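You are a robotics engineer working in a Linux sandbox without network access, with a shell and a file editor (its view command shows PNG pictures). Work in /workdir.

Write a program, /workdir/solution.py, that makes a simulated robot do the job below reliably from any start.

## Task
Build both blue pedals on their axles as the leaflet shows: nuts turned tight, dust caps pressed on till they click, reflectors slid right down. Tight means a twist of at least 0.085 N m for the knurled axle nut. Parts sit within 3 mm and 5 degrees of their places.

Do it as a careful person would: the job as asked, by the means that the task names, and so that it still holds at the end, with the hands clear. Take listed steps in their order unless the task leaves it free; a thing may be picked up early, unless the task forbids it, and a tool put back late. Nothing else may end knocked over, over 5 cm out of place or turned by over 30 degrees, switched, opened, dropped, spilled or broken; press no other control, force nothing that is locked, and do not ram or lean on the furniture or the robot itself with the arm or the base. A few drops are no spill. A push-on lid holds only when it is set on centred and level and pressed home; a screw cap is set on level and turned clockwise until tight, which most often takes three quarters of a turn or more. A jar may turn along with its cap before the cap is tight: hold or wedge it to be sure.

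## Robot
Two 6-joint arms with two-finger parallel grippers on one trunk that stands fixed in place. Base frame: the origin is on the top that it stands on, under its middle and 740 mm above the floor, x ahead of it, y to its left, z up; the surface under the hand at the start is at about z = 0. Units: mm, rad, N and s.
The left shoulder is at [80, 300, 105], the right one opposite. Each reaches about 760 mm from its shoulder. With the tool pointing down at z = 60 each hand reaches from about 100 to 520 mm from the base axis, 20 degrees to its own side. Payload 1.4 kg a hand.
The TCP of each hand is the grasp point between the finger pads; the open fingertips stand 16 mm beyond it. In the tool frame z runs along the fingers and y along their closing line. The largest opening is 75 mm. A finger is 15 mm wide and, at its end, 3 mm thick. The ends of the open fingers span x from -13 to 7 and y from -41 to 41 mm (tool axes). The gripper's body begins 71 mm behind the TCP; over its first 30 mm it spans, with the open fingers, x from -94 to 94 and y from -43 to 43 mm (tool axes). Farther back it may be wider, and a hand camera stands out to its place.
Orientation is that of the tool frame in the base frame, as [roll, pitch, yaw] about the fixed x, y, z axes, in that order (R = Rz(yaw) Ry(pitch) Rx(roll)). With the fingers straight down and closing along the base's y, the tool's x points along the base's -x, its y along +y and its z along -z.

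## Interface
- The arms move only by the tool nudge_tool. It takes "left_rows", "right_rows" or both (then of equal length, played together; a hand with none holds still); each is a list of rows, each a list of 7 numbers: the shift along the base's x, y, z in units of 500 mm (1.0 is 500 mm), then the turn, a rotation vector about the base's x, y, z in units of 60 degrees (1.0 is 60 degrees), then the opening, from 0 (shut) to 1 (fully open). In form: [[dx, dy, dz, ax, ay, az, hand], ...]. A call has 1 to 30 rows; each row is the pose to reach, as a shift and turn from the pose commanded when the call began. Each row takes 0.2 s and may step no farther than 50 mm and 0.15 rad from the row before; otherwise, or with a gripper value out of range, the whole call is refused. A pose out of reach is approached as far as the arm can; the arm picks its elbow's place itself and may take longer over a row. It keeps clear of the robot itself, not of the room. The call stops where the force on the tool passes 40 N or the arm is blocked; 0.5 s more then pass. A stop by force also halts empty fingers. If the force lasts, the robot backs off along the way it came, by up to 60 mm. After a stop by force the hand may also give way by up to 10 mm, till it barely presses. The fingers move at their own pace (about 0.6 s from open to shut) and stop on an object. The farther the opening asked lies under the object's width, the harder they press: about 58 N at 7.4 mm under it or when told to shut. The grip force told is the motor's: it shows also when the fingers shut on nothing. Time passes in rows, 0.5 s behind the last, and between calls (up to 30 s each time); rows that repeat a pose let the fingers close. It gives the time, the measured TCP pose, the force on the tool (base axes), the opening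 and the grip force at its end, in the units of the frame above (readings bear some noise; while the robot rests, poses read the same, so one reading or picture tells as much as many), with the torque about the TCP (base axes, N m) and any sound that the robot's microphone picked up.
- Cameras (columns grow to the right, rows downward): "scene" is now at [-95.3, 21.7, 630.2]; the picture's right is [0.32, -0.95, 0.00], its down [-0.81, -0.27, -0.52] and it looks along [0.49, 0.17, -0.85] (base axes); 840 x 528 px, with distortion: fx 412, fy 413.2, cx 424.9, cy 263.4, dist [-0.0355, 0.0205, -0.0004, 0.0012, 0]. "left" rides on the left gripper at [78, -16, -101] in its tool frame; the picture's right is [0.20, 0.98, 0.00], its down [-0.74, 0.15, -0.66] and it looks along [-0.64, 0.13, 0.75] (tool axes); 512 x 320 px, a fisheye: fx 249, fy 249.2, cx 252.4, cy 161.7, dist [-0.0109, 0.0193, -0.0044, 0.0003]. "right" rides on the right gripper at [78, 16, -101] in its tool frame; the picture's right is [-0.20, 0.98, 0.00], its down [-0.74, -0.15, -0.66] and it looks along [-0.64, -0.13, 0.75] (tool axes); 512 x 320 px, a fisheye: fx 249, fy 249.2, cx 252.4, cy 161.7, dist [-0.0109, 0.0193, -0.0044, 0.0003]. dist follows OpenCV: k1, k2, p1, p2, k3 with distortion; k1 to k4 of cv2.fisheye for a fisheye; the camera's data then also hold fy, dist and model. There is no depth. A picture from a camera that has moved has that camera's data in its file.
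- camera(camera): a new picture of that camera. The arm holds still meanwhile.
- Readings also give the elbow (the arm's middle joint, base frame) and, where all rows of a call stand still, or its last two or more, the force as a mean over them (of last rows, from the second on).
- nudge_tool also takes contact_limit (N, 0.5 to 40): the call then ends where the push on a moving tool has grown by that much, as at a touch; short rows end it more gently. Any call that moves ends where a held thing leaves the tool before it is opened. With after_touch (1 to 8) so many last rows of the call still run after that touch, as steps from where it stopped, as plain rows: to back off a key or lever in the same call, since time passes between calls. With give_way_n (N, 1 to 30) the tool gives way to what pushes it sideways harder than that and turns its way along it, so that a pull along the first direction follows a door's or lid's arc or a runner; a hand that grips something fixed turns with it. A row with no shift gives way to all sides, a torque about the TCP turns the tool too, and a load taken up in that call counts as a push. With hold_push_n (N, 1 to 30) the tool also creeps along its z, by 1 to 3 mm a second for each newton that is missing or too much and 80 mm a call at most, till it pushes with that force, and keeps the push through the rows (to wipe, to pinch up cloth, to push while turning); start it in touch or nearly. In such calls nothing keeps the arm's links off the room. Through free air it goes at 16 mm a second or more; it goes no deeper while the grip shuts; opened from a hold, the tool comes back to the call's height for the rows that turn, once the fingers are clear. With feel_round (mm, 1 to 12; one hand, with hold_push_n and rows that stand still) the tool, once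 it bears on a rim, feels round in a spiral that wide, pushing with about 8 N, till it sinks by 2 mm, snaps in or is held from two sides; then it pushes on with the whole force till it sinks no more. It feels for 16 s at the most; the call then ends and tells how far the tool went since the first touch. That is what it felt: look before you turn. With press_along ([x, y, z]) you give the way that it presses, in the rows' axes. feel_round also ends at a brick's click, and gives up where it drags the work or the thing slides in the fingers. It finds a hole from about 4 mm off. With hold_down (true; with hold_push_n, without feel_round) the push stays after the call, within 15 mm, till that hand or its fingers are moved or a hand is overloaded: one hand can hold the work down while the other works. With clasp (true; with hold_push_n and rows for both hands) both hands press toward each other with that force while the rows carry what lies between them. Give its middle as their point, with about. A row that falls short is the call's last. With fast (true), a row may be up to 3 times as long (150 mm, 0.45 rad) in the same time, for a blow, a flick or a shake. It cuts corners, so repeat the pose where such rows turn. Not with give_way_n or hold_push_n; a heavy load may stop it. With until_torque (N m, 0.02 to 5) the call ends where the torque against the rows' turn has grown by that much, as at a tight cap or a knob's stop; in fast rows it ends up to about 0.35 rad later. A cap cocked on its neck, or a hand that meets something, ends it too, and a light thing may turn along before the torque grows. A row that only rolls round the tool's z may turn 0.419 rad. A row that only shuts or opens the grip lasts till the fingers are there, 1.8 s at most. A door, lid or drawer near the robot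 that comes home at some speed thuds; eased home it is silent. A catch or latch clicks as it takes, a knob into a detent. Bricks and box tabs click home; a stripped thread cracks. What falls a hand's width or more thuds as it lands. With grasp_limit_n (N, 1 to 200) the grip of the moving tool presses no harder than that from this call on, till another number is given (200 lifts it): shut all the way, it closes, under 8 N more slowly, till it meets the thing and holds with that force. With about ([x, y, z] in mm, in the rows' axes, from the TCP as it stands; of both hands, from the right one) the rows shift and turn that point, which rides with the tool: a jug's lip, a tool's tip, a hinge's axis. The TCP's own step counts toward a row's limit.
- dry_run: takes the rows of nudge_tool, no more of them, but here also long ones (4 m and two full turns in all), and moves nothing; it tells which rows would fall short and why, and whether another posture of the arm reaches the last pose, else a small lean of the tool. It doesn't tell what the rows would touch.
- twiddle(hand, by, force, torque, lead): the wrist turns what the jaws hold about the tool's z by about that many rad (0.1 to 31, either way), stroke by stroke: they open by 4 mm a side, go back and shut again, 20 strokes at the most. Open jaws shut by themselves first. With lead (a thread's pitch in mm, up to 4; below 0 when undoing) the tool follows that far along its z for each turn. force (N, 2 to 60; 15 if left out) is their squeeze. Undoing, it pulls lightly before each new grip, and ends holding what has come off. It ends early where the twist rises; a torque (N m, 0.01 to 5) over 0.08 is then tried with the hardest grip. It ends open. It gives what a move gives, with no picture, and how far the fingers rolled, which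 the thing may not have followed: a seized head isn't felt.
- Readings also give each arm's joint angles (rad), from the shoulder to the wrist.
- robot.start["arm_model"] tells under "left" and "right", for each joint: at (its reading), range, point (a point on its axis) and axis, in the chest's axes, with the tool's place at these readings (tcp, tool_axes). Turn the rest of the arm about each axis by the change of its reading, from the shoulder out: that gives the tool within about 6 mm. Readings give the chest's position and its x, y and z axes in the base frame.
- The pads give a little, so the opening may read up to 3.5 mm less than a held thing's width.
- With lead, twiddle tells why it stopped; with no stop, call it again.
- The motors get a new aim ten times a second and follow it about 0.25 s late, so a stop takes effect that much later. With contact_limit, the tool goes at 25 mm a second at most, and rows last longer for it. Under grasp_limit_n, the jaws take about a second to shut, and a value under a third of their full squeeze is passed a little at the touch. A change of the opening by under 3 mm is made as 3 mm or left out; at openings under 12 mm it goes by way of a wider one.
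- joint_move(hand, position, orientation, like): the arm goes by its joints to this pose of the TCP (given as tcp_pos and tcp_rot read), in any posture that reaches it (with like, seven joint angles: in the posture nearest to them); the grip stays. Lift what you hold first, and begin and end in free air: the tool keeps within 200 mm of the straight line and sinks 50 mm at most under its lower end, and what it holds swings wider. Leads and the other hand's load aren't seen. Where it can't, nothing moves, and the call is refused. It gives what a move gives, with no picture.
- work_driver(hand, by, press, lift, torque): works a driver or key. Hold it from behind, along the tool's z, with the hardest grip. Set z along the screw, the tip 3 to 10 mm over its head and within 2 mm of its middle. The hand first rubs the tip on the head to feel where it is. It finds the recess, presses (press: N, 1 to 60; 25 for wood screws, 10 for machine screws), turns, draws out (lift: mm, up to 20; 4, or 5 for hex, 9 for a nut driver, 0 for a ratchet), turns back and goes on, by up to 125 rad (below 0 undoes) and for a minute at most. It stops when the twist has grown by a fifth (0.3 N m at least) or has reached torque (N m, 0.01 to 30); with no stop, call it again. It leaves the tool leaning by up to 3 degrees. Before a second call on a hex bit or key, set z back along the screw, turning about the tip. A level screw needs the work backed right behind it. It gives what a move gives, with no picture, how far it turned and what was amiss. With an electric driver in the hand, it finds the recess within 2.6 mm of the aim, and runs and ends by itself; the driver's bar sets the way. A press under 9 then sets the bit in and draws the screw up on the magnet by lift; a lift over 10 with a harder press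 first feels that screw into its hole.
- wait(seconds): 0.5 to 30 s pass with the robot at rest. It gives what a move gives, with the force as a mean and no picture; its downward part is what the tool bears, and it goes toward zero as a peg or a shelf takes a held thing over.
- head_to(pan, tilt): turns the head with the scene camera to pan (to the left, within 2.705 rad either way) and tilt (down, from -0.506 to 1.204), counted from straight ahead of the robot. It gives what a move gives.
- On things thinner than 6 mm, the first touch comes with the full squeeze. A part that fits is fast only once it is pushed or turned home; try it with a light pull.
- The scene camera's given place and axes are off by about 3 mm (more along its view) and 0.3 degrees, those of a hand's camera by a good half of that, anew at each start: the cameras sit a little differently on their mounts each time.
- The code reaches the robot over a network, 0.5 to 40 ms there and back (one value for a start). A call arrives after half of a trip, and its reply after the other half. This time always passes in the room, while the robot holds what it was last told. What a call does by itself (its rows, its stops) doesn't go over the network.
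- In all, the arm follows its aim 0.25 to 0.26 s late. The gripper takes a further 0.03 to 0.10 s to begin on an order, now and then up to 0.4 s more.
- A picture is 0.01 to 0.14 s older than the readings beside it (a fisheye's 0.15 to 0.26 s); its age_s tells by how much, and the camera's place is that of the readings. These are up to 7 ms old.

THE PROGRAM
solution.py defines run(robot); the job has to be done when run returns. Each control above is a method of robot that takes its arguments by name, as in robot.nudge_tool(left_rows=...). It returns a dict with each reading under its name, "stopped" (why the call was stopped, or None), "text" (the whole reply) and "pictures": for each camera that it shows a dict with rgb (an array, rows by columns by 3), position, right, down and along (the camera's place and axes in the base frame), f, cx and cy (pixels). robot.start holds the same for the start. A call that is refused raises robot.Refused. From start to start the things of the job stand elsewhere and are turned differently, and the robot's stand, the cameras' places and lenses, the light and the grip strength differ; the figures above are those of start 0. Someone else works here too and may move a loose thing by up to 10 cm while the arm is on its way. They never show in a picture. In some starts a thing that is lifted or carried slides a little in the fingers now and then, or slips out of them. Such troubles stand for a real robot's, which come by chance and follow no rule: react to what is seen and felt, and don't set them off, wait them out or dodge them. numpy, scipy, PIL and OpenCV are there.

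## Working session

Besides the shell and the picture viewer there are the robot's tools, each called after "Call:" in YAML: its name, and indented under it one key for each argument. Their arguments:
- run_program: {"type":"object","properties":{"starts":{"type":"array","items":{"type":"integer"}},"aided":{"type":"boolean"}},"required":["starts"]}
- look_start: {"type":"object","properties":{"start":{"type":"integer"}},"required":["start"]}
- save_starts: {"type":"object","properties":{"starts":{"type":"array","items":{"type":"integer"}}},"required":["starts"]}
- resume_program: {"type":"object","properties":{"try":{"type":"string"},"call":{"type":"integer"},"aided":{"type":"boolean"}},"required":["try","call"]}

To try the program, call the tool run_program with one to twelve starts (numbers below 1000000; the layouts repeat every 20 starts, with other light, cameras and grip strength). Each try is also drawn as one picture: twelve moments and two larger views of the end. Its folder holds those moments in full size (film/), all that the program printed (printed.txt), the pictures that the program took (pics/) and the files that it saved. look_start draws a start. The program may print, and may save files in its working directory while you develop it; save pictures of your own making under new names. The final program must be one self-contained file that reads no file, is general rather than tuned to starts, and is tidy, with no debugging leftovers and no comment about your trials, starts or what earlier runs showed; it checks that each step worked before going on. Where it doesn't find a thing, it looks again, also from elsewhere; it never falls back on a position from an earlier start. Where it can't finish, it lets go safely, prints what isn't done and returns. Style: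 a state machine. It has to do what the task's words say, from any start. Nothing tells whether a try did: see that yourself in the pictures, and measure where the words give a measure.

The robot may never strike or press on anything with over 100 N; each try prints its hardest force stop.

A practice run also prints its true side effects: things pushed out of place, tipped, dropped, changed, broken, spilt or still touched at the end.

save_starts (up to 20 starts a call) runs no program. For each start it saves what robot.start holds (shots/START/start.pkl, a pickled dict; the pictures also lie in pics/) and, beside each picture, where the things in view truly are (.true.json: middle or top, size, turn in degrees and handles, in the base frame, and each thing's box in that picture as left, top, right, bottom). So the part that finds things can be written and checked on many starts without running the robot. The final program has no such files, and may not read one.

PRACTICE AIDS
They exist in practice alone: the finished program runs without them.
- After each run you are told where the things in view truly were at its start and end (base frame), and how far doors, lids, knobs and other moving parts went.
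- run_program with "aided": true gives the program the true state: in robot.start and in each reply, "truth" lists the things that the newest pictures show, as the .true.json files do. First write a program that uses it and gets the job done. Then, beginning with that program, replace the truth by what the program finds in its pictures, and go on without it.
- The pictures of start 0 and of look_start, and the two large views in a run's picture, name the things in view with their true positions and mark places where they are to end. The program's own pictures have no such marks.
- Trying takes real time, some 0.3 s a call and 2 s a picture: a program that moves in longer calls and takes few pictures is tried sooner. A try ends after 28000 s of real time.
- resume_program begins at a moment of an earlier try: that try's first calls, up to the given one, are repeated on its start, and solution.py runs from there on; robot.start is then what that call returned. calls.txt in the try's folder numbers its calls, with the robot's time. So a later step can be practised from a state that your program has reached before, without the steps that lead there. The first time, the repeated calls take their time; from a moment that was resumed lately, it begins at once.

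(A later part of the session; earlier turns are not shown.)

```bash
cd /workdir; wc -l src/*.py dev/*.py; cat src/a_base.py src/b_picture.py
```

```text
   191 src/a_base.py
   194 src/b_picture.py
    78 src/c_shapes.py
   347 src/d_world.py
   105 src/e_find.py
    48 src/f_room.py
   265 src/g_hand.py
   172 src/h_plan.py
   415 src/i_job.py
    38 dev/an1.py
    45 dev/an2.py
    35 dev/an3.py
    18 dev/an4.py
    16 dev/an5.py
    15 dev/an6.py
    12 dev/an7.py
    37 dev/ba.py
    11 dev/crops.py
     9 dev/dry.py
    25 dev/e1.py
    25 dev/e2.py
    20 dev/e3.py
    21 dev/e4.py
    12 dev/e5.py
    17 dev/e6.py
    38 dev/exlib.py
    23 dev/exlib2.py
    11 dev/fake.py
    55 dev/fitdims.py
    47 dev/fitfing.py
    11 dev/gauge.py
    36 dev/geo.py
    33 dev/kin.py
    10 dev/lags.py
    35 dev/lib.py
    26 dev/ortho.py
     4 dev/ov.py
    21 dev/plot.py
    42 dev/pnpbox.py
    81 dev/rec.py
    23 dev/replay.py
    68 dev/sfm.py
    37 dev/shapes0.py
    15 dev/sheet.py
    36 dev/sim.py
    34 dev/snap.py
    16 dev/stiff.py
     9 dev/t2.py
    25 dev/t_cal.py
    25 dev/t_dims.py
    17 dev/t_find.py
    12 dev/t_held.py
    22 dev/t_plan.py
    19 dev/t_rep.py
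    24 dev/tri.py
    20 dev/x1.py
    10 dev/x2.py
    31 dev/x3.py
    43 dev/x4.py
    62 dev/x5.py
    69 dev/xa.py
    29 dev/xl.py
    66 dev/y1.py
  3356 total
from collections import namedtuple
from itertools import product

import cv2
import numpy as np
from scipy.ndimage import gaussian_filter1d
from scipy.optimize import linear_sum_assignment
from scipy.spatial import ConvexHull
from scipy.spatial.transform import Rotation

SIDES = ("left", "right")
UP = np.array([0.0, 0.0, 1.0])


# ---------------------------------------------------------------- poses

def turn(vector):
    """Rotation matrix of a rotation vector."""
    return cv2.Rodrigues(np.array(vector, float))[0]


def turn_of(matrix):
    """Rotation vector of a rotation matrix."""
    return Rotation.from_matrix(matrix[:3, :3]).as_rotvec()


def frame(position=(0, 0, 0), rotation=None):
    pose = np.eye(4)
    pose[:3, 3] = position
    if rotation is not None:
        pose[:3, :3] = rotation
    return pose


def upright(x, y, z=0.0, yaw=0.0):
    return frame((x, y, z), turn(UP * yaw))


def nudged(six):
    return frame(six[:3], turn(six[3:]))


def inverse(pose):
    return frame(-pose[:3, :3].T @ pose[:3, 3], pose[:3, :3].T)


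def carry(pose, points):
    return np.asarray(points, float) @ pose[:3, :3].T + pose[:3, 3]


def shifted(pose, shift):
    return frame(pose[:3, 3] + shift, pose[:3, :3])


def difference(goal, pose):
    """Shift and turn, in outer axes, that lead from pose to goal."""
    return np.r_[goal[:3, 3] - pose[:3, 3], turn_of(goal[:3, :3] @ pose[:3, :3].T)]


def between(first, last, share):
    step = difference(last, first) * share
    return frame(first[:3, 3] + step[:3], turn(step[3:]) @ first[:3, :3])


def yaw_of(pose):
    return np.arctan2(pose[1, 0], pose[0, 0])


def wrapped(angle, period=2 * np.pi):
    return (angle + period / 2) % period - period / 2


def unit(vectors):
    return vectors / (np.linalg.norm(vectors, axis=-1, keepdims=True) + 1e-12)


def tool_axes(heading, lean, roll=0.0):
    """Fingers down, leaning out toward heading, then rolled about themselves."""
    return turn(UP * heading) @ turn((0, -lean, 0)) @ np.diag([-1.0, 1, -1]) @ turn(UP * roll)


# ---------------------------------------------------------------- arms

class Arm:
    """Kinematics of one arm, its readings and the command that it was last given."""

    JOINTS = [0, 1, 3, 4, 5, 6]
    STIFFNESS = np.array([80.0, 80, 80, 10, 10, 10])
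    FRICTION = np.array([8.0, 2, 19, 23, 15, 13]) / 1000
    FRICTION_BY_LOAD = np.array([0.0, 3.2, 0, 0, 0, 0]) / 1000
    SAG = np.array([0.0, 3, 4, 0, 0, 0]) / 1000
    BACKLASH = np.array([3.2, 1.4, 0.6, 1.2, 2.4, 1.5]) / 1000

    def __init__(self, start, side):
        model = start["arm_model"][side]
        chest = np.array(start["chest position"], float).round()
        self.side = side
        self.home = np.array(model["at"])[self.JOINTS]
        self.limits = np.array(model["range"])[self.JOINTS]
        self.points = np.array(model["point"])[self.JOINTS] + chest
        self.axes = unit(np.array(model["axis"])[self.JOINTS])
        self.rest = frame(np.array(model["tcp"]) + chest,
                          Rotation.from_matrix(np.array(model["tool_axes"]).T).as_matrix())
        self.foot = self.points[0]
        self.read(start)
        self.command = self.q.copy()
        self.opening = self.width
        self.play = np.zeros(6)

    def chain(self, q):
        """Tool pose, and each joint's axis and place."""
        rotation, shift = np.eye(3), np.zeros(3)
        axes, points = np.empty((6, 3)), np.empty((6, 3))
        for i in range(6):
            axes[i] = rotation @ self.axes[i]
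            points[i] = rotation @ self.points[i] + shift
            rotation = rotation @ turn(self.axes[i] * (q[i] - self.home[i]))
            shift = points[i] - rotation @ self.points[i]
        return frame(shift, rotation) @ self.rest, axes, points

    def pose(self, q):
        return self.chain(q)[0]

    def jacobian(self, q, point=None):
        tool, axes, points = self.chain(q)
        point = tool[:3, 3] if point is None else point
        return np.vstack([np.cross(axes, point - points).T, axes.T])

    def joints_for(self, goal, q=None):
        """Joint angles that reach a pose, or None."""
        if q is None:
            heading = np.arctan2(*(goal[:3, 3] - self.foot)[1::-1])
            roll = wrapped(np.arctan2(-goal[1, 0], -goal[0, 0]) - heading)
            q = self.home.copy()
            q[0], q[5] = heading * self.axes[0, 2], roll * np.sign(self.axes[5, 2])
        for _ in range(40):
            tool, axes, points = self.chain(q)
            error = difference(goal, tool)
            if np.abs(error[:3]).max() < 2e-3 and np.abs(error[3:]).max() < 2e-5:
                return q
            jacobian = np.vstack([np.cross(axes, tool[:3, 3] - points).T, axes.T])
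            step = np.linalg.lstsq(jacobian, error, rcond=None)[0]
            q = q + step * min(1.0, 0.4 / np.abs(step).max())
        return None

    def room(self, q):
        """Distance of the nearest joint from its limit."""
        return -1.0 if q is None else min((q - self.limits[:, 0]).min(), (self.limits[:, 1] - q).min())

    def weight_torque(self, q):
        tool, axes, points = self.chain(q)
        masses = ((1, 1.3, (points[1] + points[2]) / 2), (2, 1.0, (points[2] + points[3]) / 2),
                  (3, 0.45, (points[3] + points[4]) / 2), (4, 0.4, points[5]),
                  (5, 0.7, carry(tool, (-25, 0, -105))))
        torque = np.zeros(6)
        for link, mass, centre in masses:
            lever = centre - points[:link + 1]
            torque[:link + 1] += mass * 9.81e-3 * (axes[:link + 1, 1] * lever[:, 0] - axes[:link + 1, 0] * lever[:, 1])
        return torque

    def read(self, reply):
        """Blend the rounded pose and joint readings into one set of joint angles."""
        told = frame(reply[self.side + "_tcp_pos"],
                     Rotation.from_euler("xyz", reply[self.side + "_tcp_rot"]).as_matrix())
        q = np.array(reply[self.side + "_joint angles"], float)[self.JOINTS]
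        weights = 1 / np.r_[[0.12] * 3, [0.0008] * 3, [0.0006] * 6]
        rows = np.vstack([self.jacobian(q), np.eye(6)]) * weights[:, None]
        error = np.r_[difference(told, self.pose(q)), np.zeros(6)] * weights
        self.q = q + np.linalg.lstsq(rows, error, rcond=None)[0]
        self.width = float(reply[self.side + "_width"])
        self.grip = float(reply[self.side + "_gripper_force"])

    def friction(self, q):
        """How far each command has to lead its joint before that slides."""
        return self.FRICTION + self.FRICTION_BY_LOAD * np.abs(self.weight_torque(q))

    def take_up_play(self, start, commands):
        """Follow where each link sits in its backlash, from -1 to 1, through a move that began at start."""
        place, link, friction = start, start + self.play * self.BACKLASH, self.friction(self.q)
        for command in commands:
            place = np.clip(place, command + self.SAG - friction, command + self.SAG + friction)
            dragged = np.clip(link, place - self.BACKLASH, place + self.BACKLASH)
            link = np.where(np.abs(place - self.q) > 0.006, dragged, link)
        self.play = np.clip((link - self.q) / self.BACKLASH, -1, 1)

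    def rows(self, commands, openings):
        """Rows of nudge_tool for a list of joint commands."""
        origin = self.pose(self.command)
        scale = np.r_[[500.0] * 3, [np.radians(60)] * 3]
        return [(difference(self.pose(q), origin) / scale).tolist() + [float(np.clip(opening / 75, 0, 1))]
                for q, opening in zip(commands, openings)]


# ---------------------------------------------------------------- pictures

class Picture:
    """One camera picture: its lens, and colour channels scaled by the colour of the table."""

    TABLE = np.array([150.0, 120.0, 90.0])
    CHANNELS = {"light": (0.35, 0.45, 0.2), "dark": (-0.2, -0.25, -0.12), "wood": (1.0, 0.0, -0.5),
                "blue": (-0.6, 0.0, 0.6), "steel": (-0.66, 0.0, 1.1), "orange": (0.9, -1.2, 0.0),
                "red": (0.5, -1.0, 0.5), "green": (-0.5, 1.0, -0.5)}

    def __init__(self, name, data):
        self.name = name
        self.rgb = np.asarray(data["rgb"], np.float32)
        self.size = np.array(self.rgb.shape[1::-1])
        self.focal = np.array([data["f"], data.get("fy", data["f"])], float)
        self.centre = np.array([data["cx"], data["cy"]], float)
        self.dist = np.r_[np.array(data.get("dist", []), float), np.zeros(5)]
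        self.fisheye = data.get("model") == "fisheye"
        axes = np.array([data["right"], data["down"], data["along"]], float).T
        self.told = frame(data["position"], Rotation.from_matrix(axes).as_matrix())
        self.planes = {}

    def distort(self, flat):
        k, (x, y), r2 = self.dist, flat.T, (flat ** 2).sum(1)
        if self.fisheye:
            return flat * (1 + r2 * (k[0] + r2 * (k[1] + r2 * (k[2] + r2 * k[3]))))[:, None]
        skew = np.c_[2 * k[2] * x * y + k[3] * (r2 + 2 * x * x), k[2] * (r2 + 2 * y * y) + 2 * k[3] * x * y]
        return flat * (1 + r2 * (k[0] + r2 * (k[1] + r2 * k[4])))[:, None] + skew

    def pixels(self, points):
        """Pixels of points in the camera's axes."""
        if self.fisheye:
            radius = np.hypot(points[:, 0], points[:, 1]) + 1e-9
            flat = points[:, :2] * (np.minimum(np.arctan2(radius, points[:, 2]), 1.5) / radius)[:, None]
        else:
            flat = np.clip(points[:, :2] / np.maximum(points[:, 2:], 1e-3), -2, 2)
        return self.distort(flat) * self.focal + self.centre

    def rays(self, pixels):
        """Unit rays, in the camera's axes, through pixels."""
        seen = (np.asarray(pixels, float) - self.centre) / self.focal
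        flat = seen.copy()
        for _ in range(4):
            flat += seen - self.distort(flat)
        if self.fisheye:
            angle = np.linalg.norm(flat, axis=1)
            return np.c_[flat * np.sinc(angle / np.pi)[:, None], np.cos(angle)]
        return unit(np.c_[flat, np.ones(len(flat))])

    def shows(self, pixels, margin=5):
        inside = ((pixels > margin) & (pixels < self.size - 1 - margin)).all(1)
        if self.fisheye:
            inside &= np.linalg.norm((pixels - self.centre) / self.focal, axis=1) < 1.0
        return inside

    def balance(self, table_colour):
        self.rgb = self.rgb * (self.TABLE / np.maximum(table_colour, 10)).astype(np.float32)

    def plane(self, channel, blur=0.0):
        if (channel, blur) not in self.planes:
            plane = self.rgb @ np.float32(self.CHANNELS[channel])
            self.planes[channel, blur] = cv2.GaussianBlur(plane, (0, 0), blur) if blur else plane
        return self.planes[channel, blur]


def sampled(image, pixels):
    """Values of an image at a two-dimensional array of pixels."""
    return cv2.remap(image, pixels.astype(np.float32), None, cv2.INTER_LINEAR, borderMode=cv2.BORDER_REPLICATE)


# ---------------------------------------------------------------- shapes

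SPACING = 2.0


def segment(first, last):
    """Points, directions and statistical weights along a straight edge."""
    first, last = np.array(first, float), np.array(last, float)
    length = np.linalg.norm(last - first)
    count = int(np.clip(length / SPACING + 0.3, 2, 14 + length / 8))
    share = (np.arange(count)[:, None] + 0.5) / count
    weight = min(0.5 + length / 15, 3.0) / count
    return np.c_[first + (last - first) * share, np.tile(unit(last - first), (count, 1)), np.full(count, weight)]


def circle(x, y, z, radius):
    count = 32 if radius > 5 else 16
    angle = np.arange(count) * 2 * np.pi / count
    cos, sin, one = np.cos(angle), np.sin(angle), np.ones(count)
    return np.c_[x + radius * cos, y + radius * sin, z * one, -sin, cos, 0 * one, one / 5]


def rectangle(x, y, z, length, width):
    corners = [(x + i * length / 2, y + j * width / 2, z) for i, j in ((-1, -1), (1, -1), (1, 1), (-1, 1))]
    return np.vstack([segment(corners[i - 1], corners[i]) for i in range(4)])


class Hull:
    """A convex solid."""

    def __init__(self, corners):
        self.corners = np.array(corners, float)
        hull = ConvexHull(self.corners)
        self.planes = np.unique(hull.equations.round(6), axis=0)
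        creases = {tuple(sorted(np.delete(facet, k)))
                   for facet, beside, plane in zip(hull.simplices, hull.neighbors, hull.equations)
                   for k in range(3) if plane[:3] @ hull.equations[beside[k], :3] < 0.9999}
        self.edges = np.vstack([segment(*self.corners[list(pair)]) for pair in sorted(creases)])

    def trace(self, eye):
        return self.edges

    def hit(self, eye, rays):
        """How far each ray goes till it enters the solid."""
        slope = rays @ self.planes[:, :3].T
        reach = -(self.planes[:, :3] @ eye + self.planes[:, 3]) / np.where(slope == 0, 1e-12, slope)
        enter = np.where(slope < 0, reach, 0).max(1)
        return np.where(enter < np.where(slope >= 0, reach, np.inf).min(1), enter, np.inf)

    def distance(self, points):
        return (points @ self.planes[:, :3].T + self.planes[:, 3]).max(1)


class Box(Hull):
    def __init__(self, x, y, length, width, low, high):
        super().__init__([(x + i * length / 2, y + j * width / 2, z)
                          for i in (-1, 1) for j in (-1, 1) for z in (low, high)])
        self.middle = np.array([x, y, (low + high) / 2])
        self.half = np.array([length, width, high - low]) / 2

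    def distance(self, points):
        beyond = np.abs(points - self.middle) - self.half
        return np.linalg.norm(np.maximum(beyond, 0), axis=1) + np.minimum(beyond.max(1), 0)


class Rod:
    """An upright cylinder."""

    def __init__(self, x, y, diameter, low, high):
        self.middle, self.radius, self.low, self.high = np.array([x, y], float), diameter / 2, low, high
        self.edges = np.vstack([circle(x, y, z, self.radius) for z in (low, high)])
        self.corners = self.edges[:, :3]

    def trace(self, eye):
        away = eye[:2] - self.middle
        spread = np.arccos(min(1.0, self.radius / (np.linalg.norm(away) + 1e-9)))
        angles = np.arctan2(away[1], away[0]) + np.array([-spread, spread])
        sides = self.middle + self.radius * np.c_[np.cos(angles), np.sin(angles)]
        return np.vstack([self.edges] + [segment((*side, self.low), (*side, self.high)) for side in sides])

    def hit(self, eye, rays):
        away = eye[:2] - self.middle
        square = (rays[:, :2] ** 2).sum(1) + 1e-12
        nearest = -(rays[:, :2] @ away) / square
        chord = nearest ** 2 - (away @ away - self.radius ** 2) / square
        half = np.sqrt(np.maximum(chord, 0))
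        ends = (np.array([[self.low], [self.high]]) - eye[2]) / np.where(rays[:, 2] == 0, 1e-12, rays[:, 2])
        enter = np.maximum(np.maximum(nearest - half, ends.min(0)), 0)
        return np.where((chord > 0) & (enter < np.minimum(nearest + half, ends.max(0))), enter, np.inf)

    def distance(self, points):
        beyond = np.c_[np.linalg.norm(points[:, :2] - self.middle, axis=1) - self.radius,
                       np.abs(points[:, 2] - (self.low + self.high) / 2) - (self.high - self.low) / 2]
        return np.linalg.norm(np.maximum(beyond, 0), axis=1) + np.minimum(beyond.max(1), 0)


RISES, FALLS, CHANGES, STRIPE = 1, -1, 0, 2


class Shape:
    """Solids, and the edges by which a picture shows them.

    An outline is (solids, channel, kind); a mark is (loop on a level face, channel, kind).
    The kind tells what the channel does on the way in across the edge.
    """

    def __init__(self, solids, outlines=(), marks=()):
        self.solids, self.outlines, self.marks = solids, outlines, marks
        self.corners = np.vstack([solid.corners for solid in solids])
        self.middle = (self.corners.min(0) + self.corners.max(0)) / 2
        self.reach = np.linalg.norm(self.corners - self.middle, axis=1).max()
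        self.height = self.corners[:, 2].max()

    def hit(self, eye, rays, solids=None):
        depth = np.full(len(rays), np.inf)
        near = np.linalg.norm(np.cross(rays, self.middle - eye), axis=1) < self.reach
        if near.any():
            depth[near] = np.min([solid.hit(eye, rays[near]) for solid in solids or self.solids], axis=0)
        return depth

    def distance(self, points):
        return np.min([solid.distance(points) for solid in self.solids], axis=0)
```

```bash
cd /workdir; cat src/c_shapes.py src/d_world.py
```

```text
# ---------------------------------------------------------------- the things of the job

AXLE_SPACING, AXLE_TOP, SHOULDER, COLLAR = 70.0, 128.0, 106.0, 34.0
SLOT_SPACING = 37.2
RACK_PLACES = {"red": [(-110, 13), (110, 13)], "green": [(-165, 13), (165, 13)],
               "reflector": [(-54, 5), (-18, 5), (18, 5), (54, 5)]}
# kind: height of the fingertips above its foot, and its width between the fingers
GRIPS = {"red": (-1.5, 22.0), "green": (1.0, 19.0), "body": (66.5, 26.3), "nut": (2.0, 18.0), "cap": (6.0, 27.0),
         "reflector": (30.0, 7.0)}
OBLONG = ("body", "reflector")
BOARDS = ("jig", "rack")


def finger_shape(sign):
    rings = ((16, -3.6, 2.7), (6, -13.0, 4.55), (-10, -25.1, 7.4), (-48, -53.0, 23.5))
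    blade = [Hull([(x, sign * y, z) for z, far, thick in rings[i:i + 2] for x in (7, far) for y in (0, thick)])
             for i in range(3)]
    root = [Box(-20, sign * 11, 60, 30, -75, -48), Box(-20, -sign * 10, 62, 65, -75, -61)]
    return Shape(blade + root, [(blade[:2], "wood", FALLS)])


def jig_shape():
    ends = (-AXLE_SPACING, AXLE_SPACING)
    collars = [Rod(x, 0, 15.0, 19.4, COLLAR) for x in ends]
    shafts = [Rod(x, 0, 12.0, COLLAR, SHOULDER) for x in ends]
    tips = [Rod(x, 0, 7.8, SHOULDER, AXLE_TOP) for x in ends]
    posts = [Box(x, y, 12.1, 5.6, 19.4, 49.9) for x in (-107.1, 107.1) for y in (-18.3, 18.3)]
    screws = np.vstack([circle(x, y, 20.4, 3.7) for x in (-121.1, 0, 121.1) for y in (-22.9, 22.9)])
    screws[:, 6] /= 2
    marks = [(rectangle(0, 0, 19.4, 259.8, 63.7), "wood", RISES), (screws, "blue", RISES)]
    marks += [(rectangle(*post.middle[:2], 49.9, 12.1, 5.6), "wood", RISES) for post in posts]
    return Shape([Box(0, 0, 259.8, 63.7, 0, 19.4)] + collars + shafts + tips + posts,
                 [(collars, "wood", FALLS), (tips, "wood", CHANGES)], marks)


def rack_shape():
    stands = [Rod(x, 0, 14, 0, z) for x, z in RACK_PLACES["red"] + RACK_PLACES["green"]]
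    marks = [(rectangle(0, 0, 5.0, 370, 35.7), "wood", RISES), (rectangle(0, 0, 23.7, 150, 36), "wood", RISES)]
    return Shape([Box(0, 0, 370, 35.7, 0, 5.0), Box(0, 0, 150, 36, 0, 23.7)] + stands, [], marks)


def body_shape():
    solids = [Rod(0, 0, 28.0, 0, 10.5), Rod(0, 0, 19.6, 10.5, 70.1), Rod(0, 0, 26.3, 70.1, 78.0),
              Box(0, 0, 60.8, 15.6, 0.7, 7.7), Box(0, 0, 60.8, 15.6, 56.6, 64.0)]
    solids += [Box(x, 0, 12.6, 23.7, 0.8, 64.1) for x in (-36.7, 36.7)]
    slots = [(rectangle(x, 0, 64.1, 8.0, 16.7), "light", FALLS) for x in (-SLOT_SPACING, SLOT_SPACING)]
    return Shape(solids, [(solids, "blue", RISES)], [(circle(0, 0, 75.4, 5.7), "light", FALLS)] + slots)


def bearing_shape(colour, diameter, height, seal, bore):
    marks = [(circle(0, 0, height, seal), channel, STRIPE) for channel in (colour, "dark")]
    marks += [(circle(0, 0, height - 0.8, bore), "steel", FALLS)]
    return Shape([Rod(0, 0, diameter, 0, height)], [], marks)


def nut_shape():
    rim, bore = circle(0, 0, 10.9, 8.55), circle(0, 0, 10.6, 3.9)
    marks = [(rim, "light", CHANGES), (rim, "wood", CHANGES), (bore, "light", FALLS), (bore, "steel", FALLS)]
    return Shape([Rod(0, 0, 17.1, 0, 10.9)], [], marks)


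def cap_shape():
    solids = [Rod(0, 0, 26.3, 0, 19.3)]
    return Shape(solids, [(solids, "wood", FALLS)])


def reflector_shape():
    rings = ((0, 2.5, 6.8), (2.5, 3.5, 7.9), (61.5, 3.5, 7.9), (64, 2.5, 6.8))
    solids = [Hull([(i * x, j * y, z) for z, x, y in rings for i in (-1, 1) for j in (-1, 1)])]
    return Shape(solids, [(solids, "orange", RISES)], [(rectangle(0, 0, 64, 5.0, 13.6), "wood", CHANGES)])


FINGERS = {sign: finger_shape(sign) for sign in (-1, 1)}
SHAPES = {"jig": jig_shape(), "rack": rack_shape(), "body": body_shape(), "nut": nut_shape(), "cap": cap_shape(),
          "red": bearing_shape("red", 22, 8, 8.62, 6.15), "green": bearing_shape("green", 19, 7, 6.72, 4.1),
          "reflector": reflector_shape()}


# ---------------------------------------------------------------- what is known of the room

class Thing:
    """A shape at a pose on its carrier: the table (None), a hand (its side) or another thing."""

    def __init__(self, kind, shape=None, carrier=None):
        self.kind, self.shape, self.base, self.carrier = kind, shape or SHAPES[kind], frame(), carrier


class Edges:
    """Edge samples of several things in one picture."""

    def __init__(self, table):
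        self.points, self.tangents, self.weights = table[:, :3], table[:, 3:6], table[:, 6]
        self.channels, self.kinds, self.owners = table[:, 7:].astype(int).T
        self.count = len(table)

    def values(self, picture, pixels, blur=0.0):
        """Each sample's own channel at its row of pixels."""
        values = np.zeros(pixels.shape[:2], np.float32)
        for index, channel in enumerate(Picture.CHANNELS):
            chosen = self.channels == index
            if chosen.any():
                values[chosen] = sampled(picture.plane(channel, blur), pixels[chosen])
        return values

    def responses(self, step, stripe):
        kinds = self.kinds[:, None]
        return np.select([kinds == STRIPE, kinds == CHANGES], [stripe, 0.7 * np.abs(step)], kinds * step)


class World:
    """One Gaussian estimate of the arms' errors, the cameras' mounts and the things' poses."""

    ARM_ERRORS = {"zero": ([0.0] * 6, [0.02, 0.015, 0.025, 0.04, 0.035, 0.04]),
                  "flex": ([0, 0.0008, 0.002, 0.003, 0, 0], [1e-6, 0.0005, 0.001, 0.003, 1e-6, 1e-6]),
                  "play": (Arm.BACKLASH, [0.0012, 0.0007, 0.0006, 0.001, 0.001, 0.0009]),
                  "foot": ([5.0, 0, -2, 0, -0.01, 0], [6, 4, 4, 0.008, 0.012, 0.001]),
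                  "mount": ([0.0] * 6, [1.8, 1.8, 2.5, 0.003, 0.003, 0.003]),
                  "slack": ([0.0] * 6, [0.0012, 0.0007, 0.0008, 0.0012, 0.0012, 0.0012])}
    CONTRAST = 22.0

    def __init__(self, start):
        self.arms = {side: Arm(start, side) for side in SIDES}
        self.x, self.covariance, self.blocks = np.zeros(0), np.zeros((0, 0)), {}
        self.things, self.mounts, self.fingers, self.table_colours = [], {}, {}, {}
        self.clutter, self.refuted = 0.0, []
        self.forget("scene", [3, 3, 4, 0.005, 0.005, 0.005])
        for side, arm in self.arms.items():
            for name, (mean, spread) in self.ARM_ERRORS.items():
                self.forget((side, name), spread, mean)
            self.mounts[side] = inverse(arm.pose(arm.q)) @ Picture(side, start["pictures"][side]).told
            self.fingers[side] = [Thing("finger", FINGERS[sign], side) for sign in (-1, 1)]

    # ---- the estimate

    def forget(self, key, spread, mean=0.0):
        """Start a block of six unknowns afresh."""
        if key not in self.blocks:
            self.blocks[key] = np.arange(6) + len(self.x)
            self.x, self.covariance = np.pad(self.x, (0, 6)), np.pad(self.covariance, (0, 6))
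        block = self.blocks[key]
        self.x[block] = mean
        self.covariance[block], self.covariance[:, block] = 0, 0
        self.covariance[block, block] = np.square(spread) + 1e-12

    def loosen(self, key, spread, about=np.eye(4)):
        """Allow for an unknown shift and turn, along and about the axes of a frame on the thing."""
        axes, block = about[:3, :3], self.blocks[key]
        modes = np.block([[axes, np.cross(about[:3, 3], axes.T).T], [np.zeros((3, 3)), axes]]) * spread
        self.covariance[np.ix_(block, block)] += modes @ modes.T

    def moved(self, side, turned):
        """The small errors of the joints change as these turn."""
        block, spread = self.blocks[side, "slack"], np.array(self.ARM_ERRORS["slack"][1])
        kept = np.exp(-np.minimum(np.abs(turned) / 0.03, 0.12) - np.abs(turned).max() / 0.4)
        self.x[block] *= kept
        self.covariance[block] *= kept[:, None]
        self.covariance[:, block] *= kept
        self.loosen((side, "slack"), spread * np.sqrt(1 - kept ** 2))

    def read(self, side, reply, commands=()):
        """Take in an arm's readings after a call."""
        arm, before = self.arms[side], self.arms[side].q
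        arm.read(reply)
        arm.take_up_play(before, commands)
        self.moved(side, arm.q - before)

    def known(self, *kinds):
        return [thing for thing in self.things if thing.kind in kinds]

    def put(self, thing, base, spread, carrier=None):
        thing.base, thing.carrier = base, carrier
        self.forget(thing, spread)
        if thing not in self.things:
            self.things.append(thing)
        return thing

    def drop(self, thing):
        """Take a thing out of the estimate."""
        if thing in self.things:
            self.things.remove(thing)
            block = self.blocks.pop(thing)
            self.x = np.delete(self.x, block)
            self.covariance = np.delete(np.delete(self.covariance, block, 0), block, 1)
            self.blocks = {key: other - 6 * (other > block[0]) for key, other in self.blocks.items()}

    # ---- poses

    def foot(self, side, x):
        place = self.arms[side].foot
        return frame(place) @ nudged(x[self.blocks[side, "foot"]]) @ frame(-place)

    def joint_errors(self, side, q, x):
        zero, flex, slack = (x[self.blocks[side, name]] for name in ("zero", "flex", "slack"))
        return zero + slack + flex * self.arms[side].weight_torque(q)

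    def angles(self, side, x=None):
        """The angles of an arm's links: its readings, and the play of its joints."""
        return self.arms[side].q + self.arms[side].play * (self.x if x is None else x)[self.blocks[side, "play"]]

    def tool_at(self, side, q, x=None):
        """True pose of the tool at these angles."""
        x = self.x if x is None else x
        return self.foot(side, x) @ self.arms[side].pose(q + self.joint_errors(side, q, x))

    def joints_for(self, side, goal, seed=None):
        """Angles at which the tool truly has this pose, or None."""
        q = self.arms[side].joints_for(inverse(self.foot(side, self.x)) @ goal, seed)
        if q is None:
            return None
        return q - self.joint_errors(side, q - self.joint_errors(side, q, self.x), self.x)

    def pose(self, what, x=None):
        """Pose of the table (None), a hand, a thing or the camera that took a picture."""
        x = self.x if x is None else x
        if what is None:
            return frame()
        if isinstance(what, str):
            return self.tool_at(what, self.angles(what, x), x)
        if isinstance(what, Thing):
            own = nudged(x[self.blocks[what]]) if what in self.blocks else frame()
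            return self.pose(what.carrier, x) @ what.base @ own
        if what.name == "scene":
            return what.told @ nudged(x[self.blocks["scene"]])
        return self.pose(what.name, x) @ self.mount(what.name, x)

    def mount(self, side, x=None):
        return self.mounts[side] @ nudged((self.x if x is None else x)[self.blocks[side, "mount"]])

    def slopes(self, what, known):
        """How the pose of something shifts and turns with each unknown."""
        if what in known:
            return known[what]
        slopes, pose = np.zeros((6, len(self.x))), self.pose(what)
        keys, carrier = [], None
        if isinstance(what, str):
            keys = [(what, name) for name in self.ARM_ERRORS if name != "mount"]
        elif isinstance(what, Thing):
            keys, carrier = [what] * (what in self.blocks), what.carrier
        elif what is not None:
            keys, carrier = (["scene"], None) if what.name == "scene" else ([(what.name, "mount")], what.name)
        if carrier is not None:
            slopes += self.slopes(carrier, known)
            slopes[:3] += np.cross(slopes[3:].T, pose[:3, 3] - self.pose(carrier)[:3, 3]).T
        for index in (index for key in keys for index in self.blocks[key]):
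            x = self.x.copy()
            x[index] += 1e-6
            other = self.pose(what, x)
            spin = other[:3, :3] @ pose[:3, :3].T
            slopes[:, index] = np.r_[other[:3, 3] - pose[:3, 3], spin[2, 1], spin[0, 2], spin[1, 0]] * 1e6
        known[what] = slopes
        return slopes

    # ---- seeing

    def picture(self, name, data):
        picture = Picture(name, data)
        for side in SIDES:
            for finger, sign in zip(self.fingers[side], (-1, 1)):
                finger.base = frame((0, sign * self.arms[side].width / 2, 0))
        grid = np.mgrid[150:500:14, -250:330:14, 0:1].reshape(3, -1).T
        camera = self.pose(picture)
        pixels = picture.pixels(carry(inverse(camera), grid))
        pixels = pixels[picture.shows(pixels, 20)]
        pixels = pixels[np.isinf(self.depth(picture, picture.rays(pixels), self.x))]
        if len(pixels) > 150:
            self.table_colours[name] = np.median(sampled(picture.rgb, pixels[None])[0], axis=0)
        picture.balance(self.table_colours.get(name, Picture.TABLE))
        return picture

    def depth(self, picture, rays, x):
        """How far rays of a camera go till they meet a known thing."""
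        camera, depth = self.pose(picture, x), np.full(len(rays), np.inf)
        for thing in self.things + self.fingers.get(picture.name, []):
            view = inverse(self.pose(thing, x)) @ camera
            depth = np.minimum(depth, thing.shape.hit(view[:3, 3], rays @ view[:3, :3].T))
        return depth

    @staticmethod
    def projected(picture, view, points, tangents):
        """Pixels of edge points, and the way in across each edge."""
        pixels = picture.pixels(carry(view, points))
        along = unit(picture.pixels(carry(view, points + 0.05 * tangents)) - pixels)
        return pixels, np.c_[along[:, 1], -along[:, 0]]

    def edges(self, picture, things, x):
        """The edge samples that a picture should show of these things."""
        tables, rays, needs = [np.zeros((0, 10))], [np.zeros((0, 3, 3))], [np.zeros((0, 3))]
        probes = np.array([-2.2, 0.35, 2.2, -0.35])[:, None]
        for owner, thing in enumerate(things):
            shape, view = thing.shape, inverse(self.pose(picture, x)) @ self.pose(thing, x)
            eye = inverse(view)[:3, 3]
            groups = [(np.vstack([solid.trace(eye) for solid in solids]), channel, kind, solids)
                      for solids, channel, kind in shape.outlines]
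            groups += [(loop[unit(eye - loop[:, :3])[:, 2] > 0.2], channel, kind, None)
                       for loop, channel, kind in shape.marks]
            for table, channel, kind, solids in groups:
                pixels, inward = self.projected(picture, view, table[:, :3], table[:, 3:6])
                shown = picture.shows(pixels)
                table, pixels, inward = table[shown], pixels[shown], inward[shown]
                fan = picture.rays((pixels[:, None] + probes * inward[:, None]).reshape(-1, 2))
                far = np.linalg.norm(table[:, :3] - eye, axis=1)
                need, fan = far[:, None] * [0.96, 0.985, 0.96], fan.reshape(-1, 4, 3)
                if solids:
                    own = shape.hit(eye, fan.reshape(-1, 3) @ view[:3, :3], solids).reshape(-1, 4)
                    flip = np.isfinite(own[:, 0])
                    table[flip, 3:6] *= -1
                    own[flip], fan[flip] = own[flip][:, [2, 3, 0, 1]], fan[flip][:, [2, 3, 0, 1]]
                    need[:, 1:] = own[:, 1:3] - 0.5
                    rim = (np.isfinite(own) == [False, True, True, False]).all(1)
                    table, fan, need = table[rim], fan[rim], need[rim]
                labels = (list(Picture.CHANNELS).index(channel), kind, owner)
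                tables.append(np.c_[table, np.tile(labels, (len(table), 1))])
                rays.append(fan[:, :3])
                needs.append(need)
        depth = self.depth(picture, np.vstack(rays).reshape(-1, 3), x).reshape(-1, 3)
        return Edges(np.vstack(tables)[(depth > np.vstack(needs)).all(1)])

    def linearised(self, picture, things, edges, x, known):
        """Pixels of edge samples, the way in, their range, and their slopes by each unknown."""
        camera = self.pose(picture, x)
        pixels, inward = np.zeros((2, edges.count, 2))
        ranges, slopes = np.zeros(edges.count), np.zeros((edges.count, 2, len(x)))
        for owner, thing in enumerate(things):
            own, pose = edges.owners == owner, self.pose(thing, x)
            pixels[own], inward[own] = self.projected(picture, inverse(camera) @ pose,
                                                      edges.points[own], edges.tangents[own])
            points = carry(pose, edges.points[own])
            ranges[own] = np.linalg.norm(points - camera[:3, 3], axis=1)
            gradient = np.stack([picture.pixels(carry(inverse(camera), points + step)) - pixels[own]
                                 for step in np.eye(3) * 0.01], axis=2) * 100
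            for what, origin, sign in ((thing, pose[:3, 3], 1), (picture, camera[:3, 3], -1)):
                lever = np.cross((points - origin)[:, None], gradient)
                slopes[own] += sign * np.concatenate([gradient, lever], axis=2) @ self.slopes(what, known)
        return pixels, inward, ranges, slopes

    def search(self, picture, edges, pixels, inward, slopes):
        """The likeliest of many random tries, from coarse to fine, in units of the spread."""
        share = edges.weights / edges.weights.sum()
        rows = (slopes * np.sqrt(share)[:, None, None]).reshape(-1, slopes.shape[2])
        squares, modes = np.linalg.eigh(rows.T @ rows)
        sizes, modes = np.sqrt(np.abs(squares[:-9:-1])), modes.T[:-9:-1]
        if sizes[0] < 1.0:
            return np.zeros(slopes.shape[2])
        random, shifts = np.random.default_rng(0), (slopes @ modes.T).astype(np.float32)
        blur, best, spread = max(1.0, sizes[0] / 3.5), np.zeros((1, len(sizes))), np.full(len(sizes), 1.3)
        for _ in range(3 + 2 * int(np.log2(blur) + 0.7)):
            tries = np.vstack([best, best[random.integers(len(best), size=700)]
                               + random.normal(size=(700, len(sizes))) * spread * (sizes > blur / 5)])
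            places = pixels[:, None] + (shifts @ tries.T.astype(np.float32)).transpose(0, 2, 1)
            outer, middle, inner = (edges.values(picture, places + step * (blur + 0.5) * inward[:, None],
                                                 round(blur * 0.8, 1)) for step in (-1, 0, 1))
            fits = edges.responses(inner - outer, 3 * (2 * middle - inner - outer)) / self.CONTRAST
            scores = 2.5 * edges.weights @ np.tanh(np.maximum(fits, -0.3)) - (tries ** 2).sum(1) / 2
            best = tries[np.argsort(-scores)[:12]]
            spread, blur = np.minimum(0.6, 0.8 * blur / (sizes + 1e-9)), max(1.0, blur / 1.5)
        return best[0] @ modes

    def offsets(self, picture, edges, pixels, inward, reach):
        """How far in from each sample the picture has its edge, and how plainly."""
        steps = np.arange(-reach - 3, reach + 3.1, 0.5)
        line = pixels[:, None] + steps[:, None] * inward[:, None]
        along = (inward[:, ::-1] * [1, -1])[:, None]
        profile = sum(edges.values(picture, line + side * along) for side in (-1, 0, 1)) / 3
        response = edges.responses(6 * gaussian_filter1d(profile, 1.3, order=1),
                                   -30 * gaussian_filter1d(profile, 2.0, order=2)) / self.CONTRAST
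        before, here, after = response[:, 5:-7], response[:, 6:-6], response[:, 7:-5]
        merit = np.where((here > before) & (here >= after), np.tanh(here / 1.5), 0)
        peak = np.arange(edges.count), (merit * np.exp(-(steps[6:-6] / reach) ** 2)).argmax(1)
        bend = np.minimum(before + after - 2 * here, -1e-6)
        offsets = (steps[6:-6] + 0.25 * (before - after) / bend)[peak]
        return np.clip(offsets, -reach, reach), np.clip(2.2 * merit[peak] - 0.25, 0, 1)

    def fit(self, picture, things):
        """Fit things to a picture: the estimate, its covariance, and each thing's match and evidence."""
        z, information, known = np.zeros(len(self.x)), np.eye(len(self.x)), {}
        spread = np.sqrt(self.covariance.diagonal())[:, None]
        root = spread * np.linalg.cholesky(self.covariance / spread / spread.T + 1e-8 * information)
        match, evidence = np.zeros((2, len(things)))
        for reach in (None, 3.5, 2.5, 2.0):
            x = self.x + root @ z
            if reach != 2.0:
                edges = self.edges(picture, things, x)
            if edges.count < 4:
                return self.x, self.covariance, match * 0, evidence * 0
            pixels, inward, ranges, slopes = self.linearised(picture, things, edges, x, known)
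            if reach is None:
                z = self.search(picture, edges, pixels, inward, slopes @ root)
                continue
            offsets, plain = self.offsets(picture, edges, pixels, inward, reach)
            rows = np.einsum("ij,ijk->ik", inward, slopes) @ root
            noise = np.hypot(0.25, 0.15 * picture.focal[0] / ranges)
            targets, misses = offsets + rows @ z, offsets
            for scale in (reach, reach / 2, reach / 3.5):
                weights = edges.weights * plain / noise ** 2 / (1 + (misses / scale) ** 2) ** 2
                information = np.eye(len(z)) + rows.T @ (rows * weights[:, None])
                z = np.linalg.solve(information, rows.T @ (weights * targets))
                misses = targets - rows @ z
            evidence = np.bincount(edges.owners, edges.weights, len(things))
            hits = edges.weights * plain * np.exp(-(misses / (2.5 * noise)) ** 2)
            match = np.bincount(edges.owners, hits, len(things)) / (evidence + 1e-9)
        covariance = root @ np.linalg.solve(information, root.T)
        return self.x + root @ z, (covariance + covariance.T) / 2, match, evidence

    def observe(self, picture, things, least=0.45):
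        """Take in what a picture shows of things; tells how well each one matched."""
        x, covariance, match, evidence = self.fit(picture, things)
        good = [thing for thing, value in zip(things, match) if value > least]
        if good and (evidence[match <= least] > 0).any():
            x, covariance, _, _ = self.fit(picture, good)
        if good:
            self.x, self.covariance = x, covariance
        return dict(zip(things, zip(match, evidence)))

    def seek(self, picture, thing, spread, about=np.eye(4), gain=0.08, refine=True):
        """Fit one thing, as shifted if it then matches better by gain; tells whether it is seen."""
        least = {"body": 0.5, "cap": 0.42}.get(thing.kind, 0.37)
        before = self.x, self.covariance.copy()
        *still, match, _ = self.fit(picture, [thing])
        self.loosen(thing, spread, about)
        *moved, better, evidence = self.fit(picture, [thing])
        has_moved = better[0] > max(least, match[0] + gain) and evidence[0] > 2
        self.x, self.covariance = moved if has_moved else still if refine and match[0] > least else before
        return has_moved or match[0] > least
```

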